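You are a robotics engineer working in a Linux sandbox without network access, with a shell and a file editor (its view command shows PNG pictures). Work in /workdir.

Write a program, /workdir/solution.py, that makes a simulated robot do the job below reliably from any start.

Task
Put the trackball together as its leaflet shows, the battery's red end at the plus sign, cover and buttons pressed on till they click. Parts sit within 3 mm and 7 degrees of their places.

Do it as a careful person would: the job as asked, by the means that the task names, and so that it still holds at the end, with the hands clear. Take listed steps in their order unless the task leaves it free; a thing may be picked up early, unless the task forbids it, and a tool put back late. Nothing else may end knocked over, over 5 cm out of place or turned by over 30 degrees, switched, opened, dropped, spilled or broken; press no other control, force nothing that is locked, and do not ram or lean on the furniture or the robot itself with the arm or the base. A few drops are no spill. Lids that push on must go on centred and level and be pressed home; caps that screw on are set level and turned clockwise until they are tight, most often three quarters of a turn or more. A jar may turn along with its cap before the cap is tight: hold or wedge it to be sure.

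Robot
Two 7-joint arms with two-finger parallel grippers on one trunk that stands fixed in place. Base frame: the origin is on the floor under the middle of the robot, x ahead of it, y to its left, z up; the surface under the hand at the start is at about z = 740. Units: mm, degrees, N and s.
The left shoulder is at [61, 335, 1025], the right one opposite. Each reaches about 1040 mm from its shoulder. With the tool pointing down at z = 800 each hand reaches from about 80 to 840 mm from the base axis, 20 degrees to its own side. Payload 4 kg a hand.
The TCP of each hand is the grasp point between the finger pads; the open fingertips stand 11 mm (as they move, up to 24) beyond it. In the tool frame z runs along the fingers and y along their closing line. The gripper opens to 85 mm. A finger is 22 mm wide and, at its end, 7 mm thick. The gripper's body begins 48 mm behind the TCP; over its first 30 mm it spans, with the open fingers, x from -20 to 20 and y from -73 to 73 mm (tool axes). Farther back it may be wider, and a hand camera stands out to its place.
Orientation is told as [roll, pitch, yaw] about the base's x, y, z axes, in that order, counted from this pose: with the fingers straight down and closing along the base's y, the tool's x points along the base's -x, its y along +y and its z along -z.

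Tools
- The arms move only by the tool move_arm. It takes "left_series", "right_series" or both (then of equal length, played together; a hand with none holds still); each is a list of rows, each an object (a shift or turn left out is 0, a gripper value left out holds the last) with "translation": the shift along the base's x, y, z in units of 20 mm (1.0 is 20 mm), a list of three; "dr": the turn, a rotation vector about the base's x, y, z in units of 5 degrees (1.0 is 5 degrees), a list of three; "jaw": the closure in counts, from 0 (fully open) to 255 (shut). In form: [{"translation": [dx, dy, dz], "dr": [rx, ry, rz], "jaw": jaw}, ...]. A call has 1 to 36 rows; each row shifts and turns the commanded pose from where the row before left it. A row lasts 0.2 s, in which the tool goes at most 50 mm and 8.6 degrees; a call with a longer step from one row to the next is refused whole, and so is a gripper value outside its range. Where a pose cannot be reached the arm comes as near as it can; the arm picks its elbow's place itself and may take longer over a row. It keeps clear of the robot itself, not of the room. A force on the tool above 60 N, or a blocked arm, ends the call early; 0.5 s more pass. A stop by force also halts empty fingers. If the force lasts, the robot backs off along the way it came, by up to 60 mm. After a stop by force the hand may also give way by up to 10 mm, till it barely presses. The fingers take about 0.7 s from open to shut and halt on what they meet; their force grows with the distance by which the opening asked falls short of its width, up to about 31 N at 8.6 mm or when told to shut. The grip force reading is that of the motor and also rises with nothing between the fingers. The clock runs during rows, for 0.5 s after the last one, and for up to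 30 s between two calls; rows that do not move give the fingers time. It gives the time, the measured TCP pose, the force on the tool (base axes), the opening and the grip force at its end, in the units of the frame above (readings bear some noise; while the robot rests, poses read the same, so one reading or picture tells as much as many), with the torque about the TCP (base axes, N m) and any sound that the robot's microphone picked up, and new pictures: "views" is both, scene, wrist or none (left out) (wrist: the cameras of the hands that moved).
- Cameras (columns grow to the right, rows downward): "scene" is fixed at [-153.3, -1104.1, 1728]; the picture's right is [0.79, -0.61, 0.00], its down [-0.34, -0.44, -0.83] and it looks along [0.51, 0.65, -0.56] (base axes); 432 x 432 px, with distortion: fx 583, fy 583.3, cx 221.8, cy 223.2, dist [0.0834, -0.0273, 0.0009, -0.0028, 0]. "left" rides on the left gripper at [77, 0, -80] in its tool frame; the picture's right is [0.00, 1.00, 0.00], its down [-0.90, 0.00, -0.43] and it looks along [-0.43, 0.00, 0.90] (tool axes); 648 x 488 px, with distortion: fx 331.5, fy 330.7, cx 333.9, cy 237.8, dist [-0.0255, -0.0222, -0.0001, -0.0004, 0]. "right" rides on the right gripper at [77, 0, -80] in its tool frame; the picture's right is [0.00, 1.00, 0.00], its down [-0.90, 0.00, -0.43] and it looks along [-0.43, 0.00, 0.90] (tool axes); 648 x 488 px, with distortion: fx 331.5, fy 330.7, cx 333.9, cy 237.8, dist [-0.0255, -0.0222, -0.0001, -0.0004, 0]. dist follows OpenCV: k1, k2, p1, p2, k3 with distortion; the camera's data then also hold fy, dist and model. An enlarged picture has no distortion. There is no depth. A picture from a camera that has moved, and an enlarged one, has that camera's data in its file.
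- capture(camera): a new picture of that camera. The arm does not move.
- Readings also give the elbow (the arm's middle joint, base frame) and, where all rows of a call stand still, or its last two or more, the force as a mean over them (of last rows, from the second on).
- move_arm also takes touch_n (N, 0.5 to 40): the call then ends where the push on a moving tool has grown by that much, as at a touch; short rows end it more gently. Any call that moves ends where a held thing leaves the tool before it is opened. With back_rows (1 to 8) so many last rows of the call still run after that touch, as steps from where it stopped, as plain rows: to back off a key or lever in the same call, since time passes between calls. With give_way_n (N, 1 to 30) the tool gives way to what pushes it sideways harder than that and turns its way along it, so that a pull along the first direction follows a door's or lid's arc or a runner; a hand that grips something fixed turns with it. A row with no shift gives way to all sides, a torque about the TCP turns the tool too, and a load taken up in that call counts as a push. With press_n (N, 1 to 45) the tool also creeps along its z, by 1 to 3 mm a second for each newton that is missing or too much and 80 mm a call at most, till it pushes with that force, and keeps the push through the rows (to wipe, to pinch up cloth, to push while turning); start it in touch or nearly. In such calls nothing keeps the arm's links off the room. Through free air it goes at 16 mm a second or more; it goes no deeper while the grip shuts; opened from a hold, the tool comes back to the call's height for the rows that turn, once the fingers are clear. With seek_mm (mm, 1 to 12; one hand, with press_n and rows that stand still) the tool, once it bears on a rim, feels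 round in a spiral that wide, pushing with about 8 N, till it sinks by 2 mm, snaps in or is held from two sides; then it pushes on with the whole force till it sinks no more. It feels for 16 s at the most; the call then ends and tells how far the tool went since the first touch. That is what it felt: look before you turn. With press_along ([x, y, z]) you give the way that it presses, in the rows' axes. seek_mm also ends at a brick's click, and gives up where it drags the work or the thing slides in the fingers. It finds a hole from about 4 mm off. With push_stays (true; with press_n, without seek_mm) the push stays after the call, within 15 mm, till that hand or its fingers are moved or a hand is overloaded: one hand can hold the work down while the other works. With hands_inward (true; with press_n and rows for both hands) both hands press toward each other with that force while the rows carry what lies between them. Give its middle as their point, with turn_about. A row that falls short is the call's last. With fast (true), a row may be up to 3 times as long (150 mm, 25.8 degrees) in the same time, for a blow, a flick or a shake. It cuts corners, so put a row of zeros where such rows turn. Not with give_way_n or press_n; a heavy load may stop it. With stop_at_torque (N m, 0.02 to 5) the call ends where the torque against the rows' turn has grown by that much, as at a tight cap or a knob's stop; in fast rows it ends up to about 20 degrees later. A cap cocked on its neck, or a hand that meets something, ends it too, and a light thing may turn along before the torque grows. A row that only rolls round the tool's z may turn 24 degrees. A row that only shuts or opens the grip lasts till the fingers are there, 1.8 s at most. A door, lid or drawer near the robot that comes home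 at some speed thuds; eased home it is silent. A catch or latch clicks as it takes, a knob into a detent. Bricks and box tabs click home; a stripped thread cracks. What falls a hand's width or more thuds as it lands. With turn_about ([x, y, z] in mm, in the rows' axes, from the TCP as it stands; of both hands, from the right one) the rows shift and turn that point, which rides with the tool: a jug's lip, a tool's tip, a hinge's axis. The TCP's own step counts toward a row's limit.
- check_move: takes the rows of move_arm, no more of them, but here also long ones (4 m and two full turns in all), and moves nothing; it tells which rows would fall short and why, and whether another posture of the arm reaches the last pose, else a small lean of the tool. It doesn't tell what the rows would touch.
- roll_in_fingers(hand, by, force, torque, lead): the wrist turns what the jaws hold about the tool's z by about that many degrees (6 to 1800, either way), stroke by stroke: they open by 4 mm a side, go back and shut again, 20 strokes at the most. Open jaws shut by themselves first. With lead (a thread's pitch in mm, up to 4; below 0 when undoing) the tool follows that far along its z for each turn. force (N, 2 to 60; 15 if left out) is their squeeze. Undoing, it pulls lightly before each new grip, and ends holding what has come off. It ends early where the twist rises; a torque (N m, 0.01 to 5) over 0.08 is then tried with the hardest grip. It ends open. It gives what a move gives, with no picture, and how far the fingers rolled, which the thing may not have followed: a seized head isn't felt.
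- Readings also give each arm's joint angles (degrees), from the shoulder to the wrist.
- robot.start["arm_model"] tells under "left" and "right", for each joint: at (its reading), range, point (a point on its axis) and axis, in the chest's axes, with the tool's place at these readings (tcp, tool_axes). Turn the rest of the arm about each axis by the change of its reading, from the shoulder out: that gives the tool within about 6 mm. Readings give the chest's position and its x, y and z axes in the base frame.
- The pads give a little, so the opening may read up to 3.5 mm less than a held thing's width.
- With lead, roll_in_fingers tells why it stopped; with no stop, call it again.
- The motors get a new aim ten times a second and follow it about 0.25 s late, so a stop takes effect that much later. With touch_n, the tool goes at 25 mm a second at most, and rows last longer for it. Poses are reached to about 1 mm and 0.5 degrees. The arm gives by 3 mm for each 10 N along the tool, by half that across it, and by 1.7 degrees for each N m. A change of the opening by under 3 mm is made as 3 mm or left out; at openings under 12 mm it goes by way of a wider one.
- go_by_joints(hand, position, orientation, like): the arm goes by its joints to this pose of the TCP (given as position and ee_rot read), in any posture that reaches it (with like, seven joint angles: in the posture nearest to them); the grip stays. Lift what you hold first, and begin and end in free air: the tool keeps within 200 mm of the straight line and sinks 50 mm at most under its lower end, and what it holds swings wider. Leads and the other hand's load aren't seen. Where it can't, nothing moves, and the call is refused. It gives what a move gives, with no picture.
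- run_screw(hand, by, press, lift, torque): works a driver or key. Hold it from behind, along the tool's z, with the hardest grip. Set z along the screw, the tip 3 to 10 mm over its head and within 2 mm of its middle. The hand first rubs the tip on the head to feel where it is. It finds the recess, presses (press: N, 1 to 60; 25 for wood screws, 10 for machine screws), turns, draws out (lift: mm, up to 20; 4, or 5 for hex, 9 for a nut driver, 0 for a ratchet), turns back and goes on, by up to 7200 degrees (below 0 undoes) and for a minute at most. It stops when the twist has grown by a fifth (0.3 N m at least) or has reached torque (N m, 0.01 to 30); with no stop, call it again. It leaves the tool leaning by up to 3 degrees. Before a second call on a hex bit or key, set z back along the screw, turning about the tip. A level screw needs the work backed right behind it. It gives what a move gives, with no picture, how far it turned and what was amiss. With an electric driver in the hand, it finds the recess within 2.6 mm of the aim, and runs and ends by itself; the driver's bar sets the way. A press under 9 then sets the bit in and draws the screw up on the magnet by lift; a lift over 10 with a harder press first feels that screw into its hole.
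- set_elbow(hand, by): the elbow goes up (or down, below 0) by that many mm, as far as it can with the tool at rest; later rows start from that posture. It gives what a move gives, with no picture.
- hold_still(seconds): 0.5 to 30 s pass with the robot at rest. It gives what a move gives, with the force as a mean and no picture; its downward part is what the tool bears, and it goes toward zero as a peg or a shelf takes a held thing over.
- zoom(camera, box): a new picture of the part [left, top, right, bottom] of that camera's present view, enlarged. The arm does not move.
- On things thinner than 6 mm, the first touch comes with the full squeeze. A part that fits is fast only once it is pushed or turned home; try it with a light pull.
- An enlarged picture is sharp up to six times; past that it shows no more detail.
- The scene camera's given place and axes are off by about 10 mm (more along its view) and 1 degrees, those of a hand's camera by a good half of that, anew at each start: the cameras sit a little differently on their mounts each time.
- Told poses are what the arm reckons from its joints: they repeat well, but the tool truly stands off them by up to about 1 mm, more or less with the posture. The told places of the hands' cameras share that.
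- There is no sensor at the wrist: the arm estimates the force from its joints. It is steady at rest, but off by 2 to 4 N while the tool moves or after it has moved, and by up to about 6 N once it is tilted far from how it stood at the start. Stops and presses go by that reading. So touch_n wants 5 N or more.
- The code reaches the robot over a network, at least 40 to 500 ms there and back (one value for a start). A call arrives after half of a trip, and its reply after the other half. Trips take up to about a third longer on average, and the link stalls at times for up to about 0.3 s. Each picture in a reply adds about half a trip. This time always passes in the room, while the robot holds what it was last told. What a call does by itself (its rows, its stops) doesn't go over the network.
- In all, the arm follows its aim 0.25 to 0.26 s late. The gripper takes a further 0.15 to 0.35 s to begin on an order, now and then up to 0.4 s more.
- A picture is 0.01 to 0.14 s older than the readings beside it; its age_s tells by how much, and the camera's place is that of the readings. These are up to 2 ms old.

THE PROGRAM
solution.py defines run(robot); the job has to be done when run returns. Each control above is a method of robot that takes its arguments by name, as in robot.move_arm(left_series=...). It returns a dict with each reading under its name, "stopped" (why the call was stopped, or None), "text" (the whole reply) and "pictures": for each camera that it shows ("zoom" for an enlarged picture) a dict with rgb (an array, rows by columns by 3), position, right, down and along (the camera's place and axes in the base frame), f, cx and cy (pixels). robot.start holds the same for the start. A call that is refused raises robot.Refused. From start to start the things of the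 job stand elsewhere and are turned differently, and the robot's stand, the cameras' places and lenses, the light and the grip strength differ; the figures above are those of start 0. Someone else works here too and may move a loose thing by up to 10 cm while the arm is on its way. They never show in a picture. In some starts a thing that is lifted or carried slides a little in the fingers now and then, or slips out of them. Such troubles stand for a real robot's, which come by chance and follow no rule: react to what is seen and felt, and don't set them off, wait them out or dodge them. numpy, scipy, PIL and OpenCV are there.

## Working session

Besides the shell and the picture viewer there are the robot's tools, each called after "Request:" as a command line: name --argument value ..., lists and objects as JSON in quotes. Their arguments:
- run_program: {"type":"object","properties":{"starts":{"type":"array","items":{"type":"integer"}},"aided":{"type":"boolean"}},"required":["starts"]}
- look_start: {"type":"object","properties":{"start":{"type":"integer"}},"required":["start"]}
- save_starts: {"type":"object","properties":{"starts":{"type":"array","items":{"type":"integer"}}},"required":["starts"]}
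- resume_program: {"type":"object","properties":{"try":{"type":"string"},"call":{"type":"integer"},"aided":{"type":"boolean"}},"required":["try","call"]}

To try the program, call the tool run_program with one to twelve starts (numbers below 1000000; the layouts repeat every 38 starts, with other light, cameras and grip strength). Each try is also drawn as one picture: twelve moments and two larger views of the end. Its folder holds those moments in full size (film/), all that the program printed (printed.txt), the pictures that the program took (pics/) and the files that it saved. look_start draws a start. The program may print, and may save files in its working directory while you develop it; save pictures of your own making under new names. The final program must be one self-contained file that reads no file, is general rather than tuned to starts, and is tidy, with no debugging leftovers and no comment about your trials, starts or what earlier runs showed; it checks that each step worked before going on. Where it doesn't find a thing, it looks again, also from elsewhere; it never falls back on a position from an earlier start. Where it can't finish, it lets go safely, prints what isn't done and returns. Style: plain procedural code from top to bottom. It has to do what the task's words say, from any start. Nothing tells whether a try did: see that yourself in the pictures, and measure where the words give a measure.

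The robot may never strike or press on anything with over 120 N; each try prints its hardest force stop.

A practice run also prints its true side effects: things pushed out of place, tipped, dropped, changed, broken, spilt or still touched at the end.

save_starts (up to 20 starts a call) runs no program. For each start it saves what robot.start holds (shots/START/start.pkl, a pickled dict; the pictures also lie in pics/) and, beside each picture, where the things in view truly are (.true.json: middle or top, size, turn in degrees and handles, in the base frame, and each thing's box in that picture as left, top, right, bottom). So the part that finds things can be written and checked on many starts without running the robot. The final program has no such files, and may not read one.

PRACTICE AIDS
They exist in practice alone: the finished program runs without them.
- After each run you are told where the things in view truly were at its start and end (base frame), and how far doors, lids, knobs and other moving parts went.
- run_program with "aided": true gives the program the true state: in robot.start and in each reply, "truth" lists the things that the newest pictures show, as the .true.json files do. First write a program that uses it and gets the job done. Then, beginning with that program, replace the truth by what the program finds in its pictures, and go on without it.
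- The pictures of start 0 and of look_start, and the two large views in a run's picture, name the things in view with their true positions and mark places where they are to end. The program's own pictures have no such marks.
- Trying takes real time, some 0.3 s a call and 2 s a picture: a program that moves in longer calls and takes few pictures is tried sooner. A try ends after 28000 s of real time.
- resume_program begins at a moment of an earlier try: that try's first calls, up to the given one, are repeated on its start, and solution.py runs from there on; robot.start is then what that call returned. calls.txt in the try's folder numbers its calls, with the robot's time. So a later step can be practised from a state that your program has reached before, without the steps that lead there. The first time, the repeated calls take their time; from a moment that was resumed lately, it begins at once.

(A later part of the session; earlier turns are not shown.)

Request:
run_program --starts '[2,5,6,7,9,10,17,19,22,23,25,29]' --aided true

```text
start 2: the program ran to its end; ended at 49 s after 34 calls; force stops 0; side effects: none; picture: runs/010_start2/film.png
truly, at the start (base frame, mm): trackball base middle [625.0, 0.0, 754.0], turned -84.0 degrees; sensor board middle [575.0, 114.0, 745.0], turned -121.0 degrees; blue battery middle [647.0, 125.0, 751.0], turned -68.0 degrees; bearing cup middle [536.0, 205.0, 748.0], turned 121.0 degrees; trackball ball middle [681.0, -199.0, 762.0], turned 100.0 degrees; palm cover middle [529.0, -132.0, 752.0], turned -83.0 degrees; click button middle [614.0, -111.0, 758.0], turned -90.0 degrees; click button middle [614.0, -155.0, 758.0], turned -90.0 degrees; wax tin middle [551.0, 305.0, 758.0], turned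 -90.0 degrees; oil bottle middle [551.0, 378.0, 778.0], turned -90.0 degrees; card cradle middle [647.0, 125.0, 744.0], turned -68.0 degrees; green damper box middle [546.0, -335.0, 758.0], turned -93.0 degrees; red spring box middle [451.0, -335.0, 758.0], turned -85.0 degrees; polish bottle middle [551.0, 445.0, 793.0], turned -90.0 degrees; button holder middle [614.0, -133.0, 747.0], turned -90.0 degrees; yellow switch box middle [356.0, -335.0, 758.0], turned -98.0 degrees
truly, at the end (base frame, mm): trackball base middle [625.0, 0.0, 754.0], turned -84.0 degrees; sensor board middle [575.0, 114.0, 745.0], turned -121.0 degrees; blue battery middle [647.0, 125.0, 751.0], turned -68.0 degrees; bearing cup middle [536.0, 205.0, 748.0], turned 121.0 degrees; trackball ball middle [681.0, -199.0, 762.0], turned 100.0 degrees; palm cover middle [529.0, -132.0, 752.0], turned -83.0 degrees; click button middle [614.0, -111.0, 758.0], turned -90.0 degrees; click button middle [614.0, -155.0, 758.0], turned -90.0 degrees; teal keycap box middle [346.0, -445.0, 758.0], turned -86.0 degrees; purple cable box middle [441.0, -445.0, 758.0], turned -96.0 degrees; yellow switch box middle [356.0, -335.0, 758.0], turned -98.0 degrees; red spring box middle [451.0, -335.0, 758.0], turned -85.0 degrees; orange stabiliser box middle [536.0, -445.0, 758.0], turned -87.0 degrees; brown carton left bottom flap middle [341.0, -625.0, 748.0], turned to 0.0 degrees (shut 90.0, open 0.0); brown carton left wall middle [426.0, -625.0, 748.0], turned to 2.0 degrees (shut 90.0, open 0.0); green damper box middle [546.0, -335.0, 758.0], turned -93.0 degrees
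truly, parts that move: brown carton left bottom flap turns from 90 (shut) to 0 (open) degrees: 0 at the start, 0 to 0 on the way, 0 at the end; brown carton left wall turns from 90 (shut) to 0 (open) degrees: 2 at the start, 2 to 2 on the way, 2 at the end

start 5: the program ran to its end; ended at 61 s after 34 calls; force stops 0; side effects: none; picture: runs/010_start5/film.png
truly, at the start (base frame, mm): trackball base middle [545.0, 132.0, 754.0], turned -98.0 degrees; sensor board middle [585.0, 314.0, 745.0], turned 131.0 degrees; blue battery middle [521.0, 269.0, 747.0], turned -142.0 degrees; bearing cup middle [517.0, 334.0, 748.0], turned 175.0 degrees; trackball ball middle [641.0, -52.0, 766.0], turned -73.0 degrees; palm cover middle [483.0, -14.0, 752.0], turned -83.0 degrees; click button middle [569.0, 19.0, 758.0], turned -92.0 degrees; click button middle [560.0, -45.0, 757.0], turned -114.0 degrees; wax tin middle [501.0, 405.0, 758.0], turned -90.0 degrees; oil bottle middle [501.0, 478.0, 778.0], turned -90.0 degrees; card cradle middle [641.0, 250.0, 744.0], turned -90.0 degrees; polish bottle middle [501.0, 545.0, 793.0], turned -90.0 degrees; green damper box middle [496.0, -235.0, 758.0], turned -93.0 degrees; red spring box middle [401.0, -235.0, 758.0], turned -85.0 degrees; button holder middle [569.0, -3.0, 747.0], turned -92.0 degrees; care box middle [701.0, 465.0, 755.0], turned -90.0 degrees
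truly, at the end (base frame, mm): trackball base middle [545.0, 132.0, 754.0], turned -98.0 degrees; sensor board middle [585.0, 314.0, 745.0], turned 131.0 degrees; blue battery middle [521.0, 269.0, 747.0], turned -142.0 degrees; bearing cup middle [517.0, 334.0, 748.0], turned 175.0 degrees; trackball ball middle [641.0, -52.0, 766.0], turned -73.0 degrees; palm cover middle [483.0, -14.0, 752.0], turned -83.0 degrees; click button middle [569.0, 19.0, 758.0], turned -92.0 degrees; click button middle [560.0, -45.0, 757.0], turned -114.0 degrees; brown carton left wall middle [376.0, -525.0, 748.0], turned to 2.0 degrees (shut 90.0, open 0.0); brown carton left top flap middle [461.0, -525.0, 748.0], turned to 0.0 degrees (shut 90.0, open 0.0); purple cable box middle [391.0, -345.0, 758.0], turned -96.0 degrees; brown carton left bottom flap middle [291.0, -525.0, 748.0], turned to 0.0 degrees (shut 90.0, open 0.0); brown carton middle [376.0, -560.0, 742.0], turned -90.0 degrees; wax tin middle [501.0, 405.0, 758.0], turned -90.0 degrees; teal keycap box middle [296.0, -345.0, 758.0], turned -86.0 degrees; brown carton front top flap middle [465.0, -560.0, 742.0], turned to 0.0 degrees (shut 90.0, open 0.0)
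truly, parts that move: brown carton left wall turns from 90 (shut) to 0 (open) degrees: 2 at the start, 2 to 2 on the way, 2 at the end; brown carton left top flap turns from 90 (shut) to 0 (open) degrees: 0 at the start, 0 to 0 on the way, 0 at the end; brown carton left bottom flap turns from 90 (shut) to 0 (open) degrees: 0 at the start, 0 to 0 on the way, 0 at the end; brown carton front top flap turns from 90 (shut) to 0 (open) degrees: 0 at the start, 0 to 0 on the way, 0 at the end

start 6: the program ran to its end; ended at 69 s after 32 calls; force stops 0; side effects: none; picture: runs/010_start6/film.png
truly, at the start (base frame, mm): trackball base middle [568.0, 170.0, 754.0], turned 19.0 degrees; sensor board middle [682.0, 322.0, 745.0], turned -141.0 degrees; blue battery middle [692.0, 137.0, 747.0], turned -163.0 degrees; bearing cup middle [516.0, 307.0, 748.0], turned 68.0 degrees; trackball ball middle [686.0, 8.0, 766.0], turned -97.0 degrees; palm cover middle [516.0, -13.0, 752.0], turned 174.0 degrees; click button middle [609.0, 20.0, 758.0], turned -80.0 degrees; click button middle [603.0, -56.0, 754.0], turned 7.0 degrees; green damper box middle [546.0, -235.0, 758.0], turned -93.0 degrees; red spring box middle [451.0, -235.0, 758.0], turned -85.0 degrees; wax tin middle [551.0, 405.0, 758.0], turned -90.0 degrees; yellow switch box middle [356.0, -235.0, 758.0], turned -98.0 degrees; button holder middle [613.0, -1.0, 747.0], turned -80.0 degrees; oil bottle middle [551.0, 478.0, 778.0], turned -90.0 degrees; orange stabiliser box middle [536.0, -345.0, 758.0], turned -87.0 degrees; purple cable box middle [441.0, -345.0, 758.0], turned -96.0 degrees
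truly, at the end (base frame, mm): trackball base middle [568.0, 170.0, 754.0], turned 19.0 degrees; sensor board middle [682.0, 322.0, 745.0], turned -141.0 degrees; blue battery middle [692.0, 137.0, 747.0], turned -163.0 degrees; bearing cup middle [516.0, 307.0, 748.0], turned 68.0 degrees; trackball ball middle [686.0, 8.0, 766.0], turned -97.0 degrees; palm cover middle [516.0, -13.0, 752.0], turned 174.0 degrees; click button middle [609.0, 20.0, 758.0], turned -80.0 degrees; click button middle [603.0, -56.0, 754.0], turned 7.0 degrees; brown carton left bottom flap middle [341.0, -525.0, 748.0], turned to 0.0 degrees (shut 90.0, open 0.0); brown carton left wall middle [426.0, -525.0, 748.0], turned to 2.0 degrees (shut 90.0, open 0.0); teal keycap box middle [346.0, -345.0, 758.0], turned -86.0 degrees; purple cable box middle [441.0, -345.0, 758.0], turned -96.0 degrees; brown carton front bottom flap middle [337.0, -560.0, 742.0], turned to 0.0 degrees (shut 90.0, open 0.0); brown carton middle [426.0, -560.0, 742.0], turned -90.0 degrees; polish bottle middle [551.0, 545.0, 793.0], turned -90.0 degrees; oil bottle middle [551.0, 478.0, 778.0], turned -90.0 degrees
truly, parts that move: brown carton left bottom flap turns from 90 (shut) to 0 (open) degrees: 0 at the start, 0 to 0 on the way, 0 at the end; brown carton left wall turns from 90 (shut) to 0 (open) degrees: 2 at the start, 2 to 2 on the way, 2 at the end; brown carton front bottom flap turns from 90 (shut) to 0 (open) degrees: 0 at the start, 0 to 0 on the way, 0 at the end; brown carton left top flap turns from 90 (shut) to 0 (open) degrees: 0 at the start, 0 to 0 on the way, 0 at the end

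start 7: the program ran to its end; ended at 51 s after 34 calls; force stops 0; side effects: none; picture: runs/010_start7/film.png
truly, at the start (base frame, mm): trackball base middle [638.0, -34.0, 754.0], turned -179.0 degrees; sensor board middle [615.0, 74.0, 745.0], turned 175.0 degrees; blue battery middle [738.0, 155.0, 747.0], turned -154.0 degrees; bearing cup middle [593.0, 180.0, 748.0], turned 156.0 degrees; trackball ball middle [734.0, -222.0, 762.0], turned -106.0 degrees; palm cover middle [560.0, -183.0, 752.0], turned -92.0 degrees; click button middle [658.0, -148.0, 758.0], turned -92.0 degrees; click button middle [656.0, -254.0, 751.0], turned 43.0 degrees; wax tin middle [601.0, 255.0, 758.0], turned -90.0 degrees; oil bottle middle [601.0, 328.0, 778.0], turned -90.0 degrees; red spring box middle [501.0, -385.0, 758.0], turned -85.0 degrees; yellow switch box middle [406.0, -385.0, 758.0], turned -98.0 degrees; green damper box middle [596.0, -385.0, 758.0], turned -93.0 degrees; polish bottle middle [601.0, 395.0, 793.0], turned -90.0 degrees; button holder middle [657.0, -170.0, 747.0], turned -92.0 degrees; card cradle middle [741.0, 100.0, 744.0], turned -90.0 degrees
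truly, at the end (base frame, mm): trackball base middle [638.0, -34.0, 754.0], turned -179.0 degrees; sensor board middle [615.0, 74.0, 745.0], turned 175.0 degrees; blue battery middle [738.0, 155.0, 747.0], turned -154.0 degrees; bearing cup middle [593.0, 180.0, 748.0], turned 156.0 degrees; trackball ball middle [734.0, -222.0, 762.0], turned -106.0 degrees; palm cover middle [560.0, -183.0, 752.0], turned -92.0 degrees; click button middle [658.0, -148.0, 758.0], turned -92.0 degrees; click button middle [656.0, -254.0, 751.0], turned 43.0 degrees; teal keycap box middle [396.0, -495.0, 758.0], turned -86.0 degrees; yellow switch box middle [406.0, -385.0, 758.0], turned -98.0 degrees; purple cable box middle [491.0, -495.0, 758.0], turned -96.0 degrees; red spring box middle [501.0, -385.0, 758.0], turned -85.0 degrees; orange stabiliser box middle [586.0, -495.0, 758.0], turned -87.0 degrees; brown carton left bottom flap middle [391.0, -675.0, 748.0], turned to 0.0 degrees (shut 90.0, open 0.0); green damper box middle [596.0, -385.0, 758.0], turned -93.0 degrees; brown carton left wall middle [476.0, -675.0, 748.0], turned to 2.0 degrees (shut 90.0, open 0.0)
truly, parts that move: brown carton left bottom flap turns from 90 (shut) to 0 (open) degrees: 0 at the start, 0 to 0 on the way, 0 at the end; brown carton left wall turns from 90 (shut) to 0 (open) degrees: 2 at the start, 2 to 2 on the way, 2 at the end

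start 9: the program ran to its end; ended at 46 s after 34 calls; force stops 0; side effects: none; picture: runs/010_start9/film.png
truly, at the start (base frame, mm): trackball base middle [643.0, 32.0, 754.0], turned -83.0 degrees; sensor board middle [599.0, 236.0, 745.0], turned 111.0 degrees; blue battery middle [690.0, 191.0, 751.0], turned -119.0 degrees; bearing cup middle [616.0, 152.0, 748.0], turned -175.0 degrees; trackball ball middle [739.0, -189.0, 762.0], turned 47.0 degrees; palm cover middle [566.0, -205.0, 752.0], turned -20.0 degrees; click button middle [563.0, -94.0, 751.0], turned -117.0 degrees; click button middle [672.0, -183.0, 757.0], turned 155.0 degrees; red spring box middle [501.0, -335.0, 758.0], turned -85.0 degrees; yellow switch box middle [406.0, -335.0, 758.0], turned -98.0 degrees; green damper box middle [596.0, -335.0, 758.0], turned -93.0 degrees; button holder middle [659.0, -144.0, 747.0], turned -91.0 degrees; purple cable box middle [491.0, -445.0, 758.0], turned -96.0 degrees; orange stabiliser box middle [586.0, -445.0, 758.0], turned -87.0 degrees; wax tin middle [601.0, 305.0, 758.0], turned -90.0 degrees; teal keycap box middle [396.0, -445.0, 758.0], turned -86.0 degrees
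truly, at the end (base frame, mm): trackball base middle [643.0, 32.0, 754.0], turned -83.0 degrees; sensor board middle [599.0, 236.0, 745.0], turned 111.0 degrees; blue battery middle [690.0, 191.0, 751.0], turned -119.0 degrees; bearing cup middle [616.0, 152.0, 748.0], turned -175.0 degrees; trackball ball middle [739.0, -189.0, 762.0], turned 47.0 degrees; palm cover middle [566.0, -205.0, 752.0], turned -20.0 degrees; click button middle [563.0, -94.0, 751.0], turned -117.0 degrees; click button middle [672.0, -183.0, 757.0], turned 155.0 degrees; teal keycap box middle [396.0, -445.0, 758.0], turned -86.0 degrees; purple cable box middle [491.0, -445.0, 758.0], turned -96.0 degrees; yellow switch box middle [406.0, -335.0, 758.0], turned -98.0 degrees; brown carton left bottom flap middle [391.0, -625.0, 748.0], turned to 0.0 degrees (shut 90.0, open 0.0); red spring box middle [501.0, -335.0, 758.0], turned -85.0 degrees; brown carton left wall middle [476.0, -625.0, 748.0], turned to 2.0 degrees (shut 90.0, open 0.0); orange stabiliser box middle [586.0, -445.0, 758.0], turned -87.0 degrees; brown carton front bottom flap middle [387.0, -660.0, 742.0], turned to 0.0 degrees (shut 90.0, open 0.0)
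truly, parts that move: brown carton left bottom flap turns from 90 (shut) to 0 (open) degrees: 0 at the start, 0 to 0 on the way, 0 at the end; brown carton left wall turns from 90 (shut) to 0 (open) degrees: 2 at the start, 2 to 2 on the way, 2 at the end; brown carton front bottom flap turns from 90 (shut) to 0 (open) degrees: 0 at the start, 0 to 0 on the way, 0 at the end

start 10: the program ran to its end; ended at 60 s after 32 calls; force stops 0; side effects: none; picture: runs/010_start10/film.png
truly, at the start (base frame, mm): trackball base middle [630.0, 95.0, 754.0], turned -92.0 degrees; sensor board middle [508.0, 123.0, 745.0], turned 138.0 degrees; blue battery middle [632.0, 205.0, 747.0], turned 119.0 degrees; bearing cup middle [517.0, 216.0, 748.0], turned -17.0 degrees; trackball ball middle [689.0, -53.0, 766.0], turned -73.0 degrees; palm cover middle [514.0, -162.0, 752.0], turned -125.0 degrees; click button middle [567.0, -49.0, 750.0], turned 39.0 degrees; click button middle [601.0, -143.0, 750.0], turned 20.0 degrees; wax tin middle [551.0, 355.0, 758.0], turned -90.0 degrees; oil bottle middle [551.0, 428.0, 778.0], turned -90.0 degrees; card cradle middle [691.0, 200.0, 744.0], turned -90.0 degrees; polish bottle middle [551.0, 495.0, 793.0], turned -90.0 degrees; green damper box middle [546.0, -285.0, 758.0], turned -93.0 degrees; red spring box middle [451.0, -285.0, 758.0], turned -85.0 degrees; care box middle [751.0, 415.0, 755.0], turned -90.0 degrees; yellow switch box middle [356.0, -285.0, 758.0], turned -98.0 degrees
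truly, at the end (base frame, mm): trackball base middle [630.0, 95.0, 754.0], turned -92.0 degrees; sensor board middle [508.0, 123.0, 745.0], turned 138.0 degrees; blue battery middle [632.0, 205.0, 747.0], turned 119.0 degrees; bearing cup middle [517.0, 216.0, 748.0], turned -17.0 degrees; trackball ball middle [689.0, -53.0, 766.0], turned -73.0 degrees; palm cover middle [514.0, -162.0, 752.0], turned -125.0 degrees; click button middle [567.0, -49.0, 750.0], turned 39.0 degrees; click button middle [601.0, -143.0, 750.0], turned 20.0 degrees; teal keycap box middle [346.0, -395.0, 758.0], turned -86.0 degrees; purple cable box middle [441.0, -395.0, 758.0], turned -96.0 degrees; polish bottle middle [551.0, 495.0, 793.0], turned -90.0 degrees; brown carton left bottom flap middle [341.0, -575.0, 748.0], turned to 0.0 degrees (shut 90.0, open 0.0); brown carton left wall middle [426.0, -575.0, 748.0], turned to 2.0 degrees (shut 90.0, open 0.0); oil bottle middle [551.0, 428.0, 778.0], turned -90.0 degrees; orange stabiliser box middle [536.0, -395.0, 758.0], turned -87.0 degrees; brown carton middle [426.0, -610.0, 742.0], turned -90.0 degrees
truly, parts that move: brown carton left bottom flap turns from 90 (shut) to 0 (open) degrees: 0 at the start, 0 to 0 on the way, 0 at the end; brown carton left wall turns from 90 (shut) to 0 (open) degrees: 2 at the start, 2 to 2 on the way, 2 at the end; brown carton front bottom flap turns from 90 (shut) to 0 (open) degrees: 0 at the start, 0 to 0 on the way, 0 at the end

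start 17: the program ran to its end; ended at 47 s after 34 calls; force stops 0; side effects: none; picture: runs/010_start17/film.png
truly, at the start (base frame, mm): trackball base middle [635.0, -3.0, 754.0], turned -91.0 degrees; sensor board middle [514.0, -4.0, 745.0], turned 15.0 degrees; blue battery middle [618.0, 108.0, 747.0], turned 150.0 degrees; bearing cup middle [540.0, 177.0, 748.0], turned 80.0 degrees; trackball ball middle [689.0, -134.0, 766.0], turned -87.0 degrees; palm cover middle [520.0, -208.0, 752.0], turned -98.0 degrees; click button middle [529.0, -105.0, 751.0], turned 115.0 degrees; click button middle [578.0, -210.0, 751.0], turned 170.0 degrees; wax tin middle [551.0, 305.0, 758.0], turned -90.0 degrees; oil bottle middle [551.0, 378.0, 778.0], turned -90.0 degrees; red spring box middle [451.0, -335.0, 758.0], turned -85.0 degrees; green damper box middle [546.0, -335.0, 758.0], turned -93.0 degrees; yellow switch box middle [356.0, -335.0, 758.0], turned -98.0 degrees; polish bottle middle [551.0, 445.0, 793.0], turned -90.0 degrees; purple cable box middle [441.0, -445.0, 758.0], turned -96.0 degrees; orange stabiliser box middle [536.0, -445.0, 758.0], turned -87.0 degrees
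truly, at the end (base frame, mm): trackball base middle [635.0, -3.0, 754.0], turned -91.0 degrees; sensor board middle [514.0, -4.0, 745.0], turned 15.0 degrees; blue battery middle [618.0, 108.0, 747.0], turned 150.0 degrees; bearing cup middle [540.0, 177.0, 748.0], turned 80.0 degrees; trackball ball middle [689.0, -134.0, 766.0], turned -87.0 degrees; palm cover middle [520.0, -208.0, 752.0], turned -98.0 degrees; click button middle [529.0, -105.0, 751.0], turned 115.0 degrees; click button middle [578.0, -210.0, 751.0], turned 170.0 degrees; teal keycap box middle [346.0, -445.0, 758.0], turned -86.0 degrees; purple cable box middle [441.0, -445.0, 758.0], turned -96.0 degrees; polish bottle middle [551.0, 445.0, 793.0], turned -90.0 degrees; yellow switch box middle [356.0, -335.0, 758.0], turned -98.0 degrees; red spring box middle [451.0, -335.0, 758.0], turned -85.0 degrees; orange stabiliser box middle [536.0, -445.0, 758.0], turned -87.0 degrees; oil bottle middle [551.0, 378.0, 778.0], turned -90.0 degrees; brown carton left bottom flap middle [341.0, -625.0, 748.0], turned to 0.0 degrees (shut 90.0, open 0.0)
truly, parts that move: brown carton left bottom flap turns from 90 (shut) to 0 (open) degrees: 0 at the start, 0 to 0 on the way, 0 at the end

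start 19: the program ran to its end; ended at 44 s after 34 calls; force stops 0; side effects: none; picture: runs/010_start19/film.png
truly, at the start (base frame, mm): trackball base middle [560.0, -18.0, 754.0], turned -99.0 degrees; sensor board middle [440.0, -34.0, 745.0], turned 4.0 degrees; blue battery middle [550.0, 159.0, 747.0], turned -42.0 degrees; bearing cup middle [459.0, -168.0, 748.0], turned 104.0 degrees; trackball ball middle [648.0, -94.0, 762.0], turned 176.0 degrees; palm cover middle [479.0, -255.0, 752.0], turned 6.0 degrees; click button middle [547.0, -140.0, 758.0], turned -90.0 degrees; click button middle [570.0, -257.0, 751.0], turned -61.0 degrees; wax tin middle [501.0, 255.0, 758.0], turned -90.0 degrees; oil bottle middle [501.0, 328.0, 778.0], turned -90.0 degrees; polish bottle middle [501.0, 395.0, 793.0], turned -90.0 degrees; card cradle middle [641.0, 100.0, 744.0], turned -90.0 degrees; care box middle [701.0, 315.0, 755.0], turned -90.0 degrees; button holder middle [547.0, -162.0, 747.0], turned -90.0 degrees; red spring box middle [401.0, -385.0, 758.0], turned -85.0 degrees; green damper box middle [496.0, -385.0, 758.0], turned -93.0 degrees
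truly, at the end (base frame, mm): trackball base middle [560.0, -18.0, 754.0], turned -99.0 degrees; sensor board middle [440.0, -34.0, 745.0], turned 4.0 degrees; blue battery middle [550.0, 159.0, 747.0], turned -42.0 degrees; bearing cup middle [459.0, -168.0, 748.0], turned 104.0 degrees; trackball ball middle [648.0, -94.0, 762.0], turned 176.0 degrees; palm cover middle [479.0, -255.0, 752.0], turned 6.0 degrees; click button middle [547.0, -140.0, 758.0], turned -90.0 degrees; click button middle [570.0, -257.0, 751.0], turned -61.0 degrees; purple cable box middle [391.0, -495.0, 758.0], turned -96.0 degrees; polish bottle middle [501.0, 395.0, 793.0], turned -90.0 degrees; teal keycap box middle [296.0, -495.0, 758.0], turned -86.0 degrees; red spring box middle [401.0, -385.0, 758.0], turned -85.0 degrees; orange stabiliser box middle [486.0, -495.0, 758.0], turned -87.0 degrees; yellow switch box middle [306.0, -385.0, 758.0], turned -98.0 degrees; green damper box middle [496.0, -385.0, 758.0], turned -93.0 degrees; oil bottle middle [501.0, 328.0, 778.0], turned -90.0 degrees

start 22: the program ran to its end; ended at 58 s after 32 calls; force stops 0; side effects: none; picture: runs/010_start22/film.png
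truly, at the start (base frame, mm): trackball base middle [647.0, 140.0, 754.0], turned -91.0 degrees; sensor board middle [521.0, 72.0, 745.0], turned -97.0 degrees; blue battery middle [689.0, 307.0, 747.0], turned -16.0 degrees; bearing cup middle [595.0, 302.0, 748.0], turned -170.0 degrees; trackball ball middle [692.0, 8.0, 762.0], turned -87.0 degrees; palm cover middle [524.0, -27.0, 752.0], turned 56.0 degrees; click button middle [601.0, 36.0, 750.0], turned 97.0 degrees; click button middle [606.0, -53.0, 758.0], turned -87.0 degrees; wax tin middle [551.0, 405.0, 758.0], turned -90.0 degrees; oil bottle middle [551.0, 478.0, 778.0], turned -90.0 degrees; card cradle middle [691.0, 250.0, 744.0], turned -90.0 degrees; polish bottle middle [551.0, 545.0, 793.0], turned -90.0 degrees; red spring box middle [451.0, -235.0, 758.0], turned -85.0 degrees; button holder middle [605.0, -31.0, 747.0], turned -87.0 degrees; green damper box middle [546.0, -235.0, 758.0], turned -93.0 degrees; yellow switch box middle [356.0, -235.0, 758.0], turned -98.0 degrees
truly, at the end (base frame, mm): trackball base middle [647.0, 140.0, 754.0], turned -91.0 degrees; sensor board middle [521.0, 72.0, 745.0], turned -97.0 degrees; blue battery middle [689.0, 307.0, 747.0], turned -16.0 degrees; bearing cup middle [595.0, 302.0, 748.0], turned -170.0 degrees; trackball ball middle [692.0, 8.0, 762.0], turned -87.0 degrees; palm cover middle [524.0, -27.0, 752.0], turned 56.0 degrees; click button middle [601.0, 36.0, 750.0], turned 97.0 degrees; click button middle [606.0, -53.0, 758.0], turned -87.0 degrees; brown carton left bottom flap middle [341.0, -525.0, 748.0], turned to 0.0 degrees (shut 90.0, open 0.0); brown carton left wall middle [426.0, -525.0, 748.0], turned to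 2.0 degrees (shut 90.0, open 0.0); teal keycap box middle [346.0, -345.0, 758.0], turned -86.0 degrees; purple cable box middle [441.0, -345.0, 758.0], turned -96.0 degrees; brown carton front bottom flap middle [337.0, -560.0, 742.0], turned to 0.0 degrees (shut 90.0, open 0.0); brown carton middle [426.0, -560.0, 742.0], turned -90.0 degrees; oil bottle middle [551.0, 478.0, 778.0], turned -90.0 degrees; brown carton left top flap middle [511.0, -525.0, 748.0], turned to 0.0 degrees (shut 90.0, open 0.0)
truly, parts that move: brown carton left bottom flap turns from 90 (shut) to 0 (open) degrees: 0 at the start, 0 to 0 on the way, 0 at the end; brown carton left wall turns from 90 (shut) to 0 (open) degrees: 2 at the start, 2 to 2 on the way, 2 at the end; brown carton front bottom flap turns from 90 (shut) to 0 (open) degrees: 0 at the start, 0 to 0 on the way, 0 at the end; brown carton left top flap turns from 90 (shut) to 0 (open) degrees: 0 at the start, 0 to 0 on the way, 0 at the end

start 23: the program ran to its end; ended at 50 s after 34 calls; force stops 0; side effects: none; picture: runs/010_start23/film.png
truly, at the start (base frame, mm): trackball base middle [566.0, -14.0, 754.0], turned -1.0 degrees; sensor board middle [435.0, -155.0, 745.0], turned -74.0 degrees; blue battery middle [551.0, 158.0, 747.0], turned 57.0 degrees; bearing cup middle [469.0, 182.0, 748.0], turned 10.0 degrees; trackball ball middle [636.0, -136.0, 762.0], turned -45.0 degrees; palm cover middle [494.0, -164.0, 752.0], turned -96.0 degrees; click button middle [561.0, -163.0, 758.0], turned -90.0 degrees; click button middle [561.0, -207.0, 758.0], turned -90.0 degrees; wax tin middle [501.0, 255.0, 758.0], turned -90.0 degrees; oil bottle middle [501.0, 328.0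, 778.0], turned -90.0 degrees; card cradle middle [641.0, 100.0, 744.0], turned -90.0 degrees; button holder middle [561.0, -185.0, 747.0], turned -90.0 degrees; polish bottle middle [501.0, 395.0, 793.0], turned -90.0 degrees; ball stand middle [631.0, -185.0, 744.0], turned -90.0 degrees; green damper box middle [496.0, -385.0, 758.0], turned -93.0 degrees; care box middle [701.0, 315.0, 755.0], turned -90.0 degrees
truly, at the end (base frame, mm): trackball base middle [566.0, -14.0, 754.0], turned -1.0 degrees; sensor board middle [435.0, -155.0, 745.0], turned -74.0 degrees; blue battery middle [551.0, 158.0, 747.0], turned 57.0 degrees; bearing cup middle [469.0, 182.0, 748.0], turned 10.0 degrees; trackball ball middle [636.0, -136.0, 762.0], turned -45.0 degrees; palm cover middle [494.0, -164.0, 752.0], turned -96.0 degrees; click button middle [561.0, -163.0, 758.0], turned -90.0 degrees; click button middle [561.0, -207.0, 758.0], turned -90.0 degrees; purple cable box middle [391.0, -495.0, 758.0], turned -96.0 degrees; polish bottle middle [501.0, 395.0, 793.0], turned -90.0 degrees; teal keycap box middle [296.0, -495.0, 758.0], turned -86.0 degrees; red spring box middle [401.0, -385.0, 758.0], turned -85.0 degrees; orange stabiliser box middle [486.0, -495.0, 758.0], turned -87.0 degrees; yellow switch box middle [306.0, -385.0, 758.0], turned -98.0 degrees; green damper box middle [496.0, -385.0, 758.0], turned -93.0 degrees; oil bottle middle [501.0, 328.0, 778.0], turned -90.0 degrees

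start 25: the program ran to its end; ended at 50 s after 32 calls; force stops 0; side effects: none; picture: runs/010_start25/film.png
truly, at the start (base frame, mm): trackball base middle [692.0, 77.0, 754.0], turned -97.0 degrees; sensor board middle [669.0, 266.0, 745.0], turned -64.0 degrees; blue battery middle [724.0, 213.0, 751.0], turned -91.0 degrees; bearing cup middle [538.0, 168.0, 748.0], turned -141.0 degrees; trackball ball middle [731.0, -39.0, 762.0], turned 6.0 degrees; palm cover middle [549.0, -46.0, 752.0], turned 73.0 degrees; click button middle [655.0, -51.0, 758.0], turned -100.0 degrees; click button middle [639.0, -161.0, 751.0], turned -2.0 degrees; wax tin middle [601.0, 355.0, 758.0], turned -90.0 degrees; yellow switch box middle [406.0, -285.0, 758.0], turned -98.0 degrees; red spring box middle [501.0, -285.0, 758.0], turned -85.0 degrees; oil bottle middle [601.0, 428.0, 778.0], turned -90.0 degrees; green damper box middle [596.0, -285.0, 758.0], turned -93.0 degrees; polish bottle middle [601.0, 495.0, 793.0], turned -90.0 degrees; button holder middle [651.0, -73.0, 747.0], turned -100.0 degrees; teal keycap box middle [396.0, -395.0, 758.0], turned -86.0 degrees
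truly, at the end (base frame, mm): trackball base middle [692.0, 77.0, 754.0], turned -97.0 degrees; sensor board middle [669.0, 266.0, 745.0], turned -64.0 degrees; blue battery middle [724.0, 213.0, 751.0], turned -91.0 degrees; bearing cup middle [538.0, 168.0, 748.0], turned -141.0 degrees; trackball ball middle [731.0, -39.0, 762.0], turned 6.0 degrees; palm cover middle [549.0, -46.0, 752.0], turned 73.0 degrees; click button middle [655.0, -51.0, 758.0], turned -100.0 degrees; click button middle [639.0, -161.0, 751.0], turned -2.0 degrees; teal keycap box middle [396.0, -395.0, 758.0], turned -86.0 degrees; brown carton left bottom flap middle [391.0, -575.0, 748.0], turned to 0.0 degrees (shut 90.0, open 0.0); purple cable box middle [491.0, -395.0, 758.0], turned -96.0 degrees; brown carton left wall middle [476.0, -575.0, 748.0], turned to 2.0 degrees (shut 90.0, open 0.0); brown carton front bottom flap middle [387.0, -610.0, 742.0], turned to 0.0 degrees (shut 90.0, open 0.0); yellow switch box middle [406.0, -285.0, 758.0], turned -98.0 degrees; polish bottle middle [601.0, 495.0, 793.0], turned -90.0 degrees; brown carton middle [476.0, -610.0, 742.0], turned -90.0 degrees
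truly, parts that move: brown carton left bottom flap turns from 90 (shut) to 0 (open) degrees: 0 at the start, 0 to 0 on the way, 0 at the end; brown carton left wall turns from 90 (shut) to 0 (open) degrees: 2 at the start, 2 to 2 on the way, 2 at the end; brown carton front bottom flap turns from 90 (shut) to 0 (open) degrees: 0 at the start, 0 to 0 on the way, 0 at the end

start 29: the program ran to its end; ended at 54 s after 34 calls; force stops 0; side effects: none; picture: runs/010_start29/film.png
truly, at the start (base frame, mm): trackball base middle [512.0, -6.0, 754.0], turned 175.0 degrees; sensor board middle [493.0, -161.0, 745.0], turned -97.0 degrees; blue battery middle [561.0, 108.0, 747.0], turned -23.0 degrees; bearing cup middle [575.0, 171.0, 748.0], turned 87.0 degrees; trackball ball middle [632.0, -75.0, 762.0], turned -68.0 degrees; palm cover middle [480.0, -249.0, 752.0], turned -139.0 degrees; click button middle [561.0, -163.0, 758.0], turned -90.0 degrees; click button middle [561.0, -207.0, 758.0], turned -90.0 degrees; button holder middle [561.0, -185.0, 747.0], turned -90.0 degrees; wax tin middle [501.0, 255.0, 758.0], turned -90.0 degrees; ball stand middle [631.0, -185.0, 744.0], turned -90.0 degrees; oil bottle middle [501.0, 328.0, 778.0], turned -90.0 degrees; card cradle middle [641.0, 100.0, 744.0], turned -90.0 degrees; green damper box middle [496.0, -385.0, 758.0], turned -93.0 degrees; red spring box middle [401.0, -385.0, 758.0], turned -85.0 degrees; polish bottle middle [501.0, 395.0, 793.0], turned -90.0 degrees
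truly, at the end (base frame, mm): trackball base middle [512.0, -6.0, 754.0], turned 175.0 degrees; sensor board middle [493.0, -161.0, 745.0], turned -97.0 degrees; blue battery middle [561.0, 108.0, 747.0], turned -23.0 degrees; bearing cup middle [575.0, 171.0, 748.0], turned 87.0 degrees; trackball ball middle [632.0, -75.0, 762.0], turned -68.0 degrees; palm cover middle [480.0, -249.0, 752.0], turned -139.0 degrees; click button middle [561.0, -163.0, 758.0], turned -90.0 degrees; click button middle [561.0, -207.0, 758.0], turned -90.0 degrees; purple cable box middle [391.0, -495.0, 758.0], turned -96.0 degrees; red spring box middle [401.0, -385.0, 758.0], turned -85.0 degrees; teal keycap box middle [296.0, -495.0, 758.0], turned -86.0 degrees; orange stabiliser box middle [486.0, -495.0, 758.0], turned -87.0 degrees; yellow switch box middle [306.0, -385.0, 758.0], turned -98.0 degrees; green damper box middle [496.0, -385.0, 758.0], turned -93.0 degrees; oil bottle middle [501.0, 328.0, 778.0], turned -90.0 degrees; brown carton left wall middle [376.0, -675.0, 748.0], turned to 2.0 degrees (shut 90.0, open 0.0)
truly, parts that move: brown carton left wall turns from 90 (shut) to 0 (open) degrees: 2 at the start, 2 to 2 on the way, 2 at the end
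```

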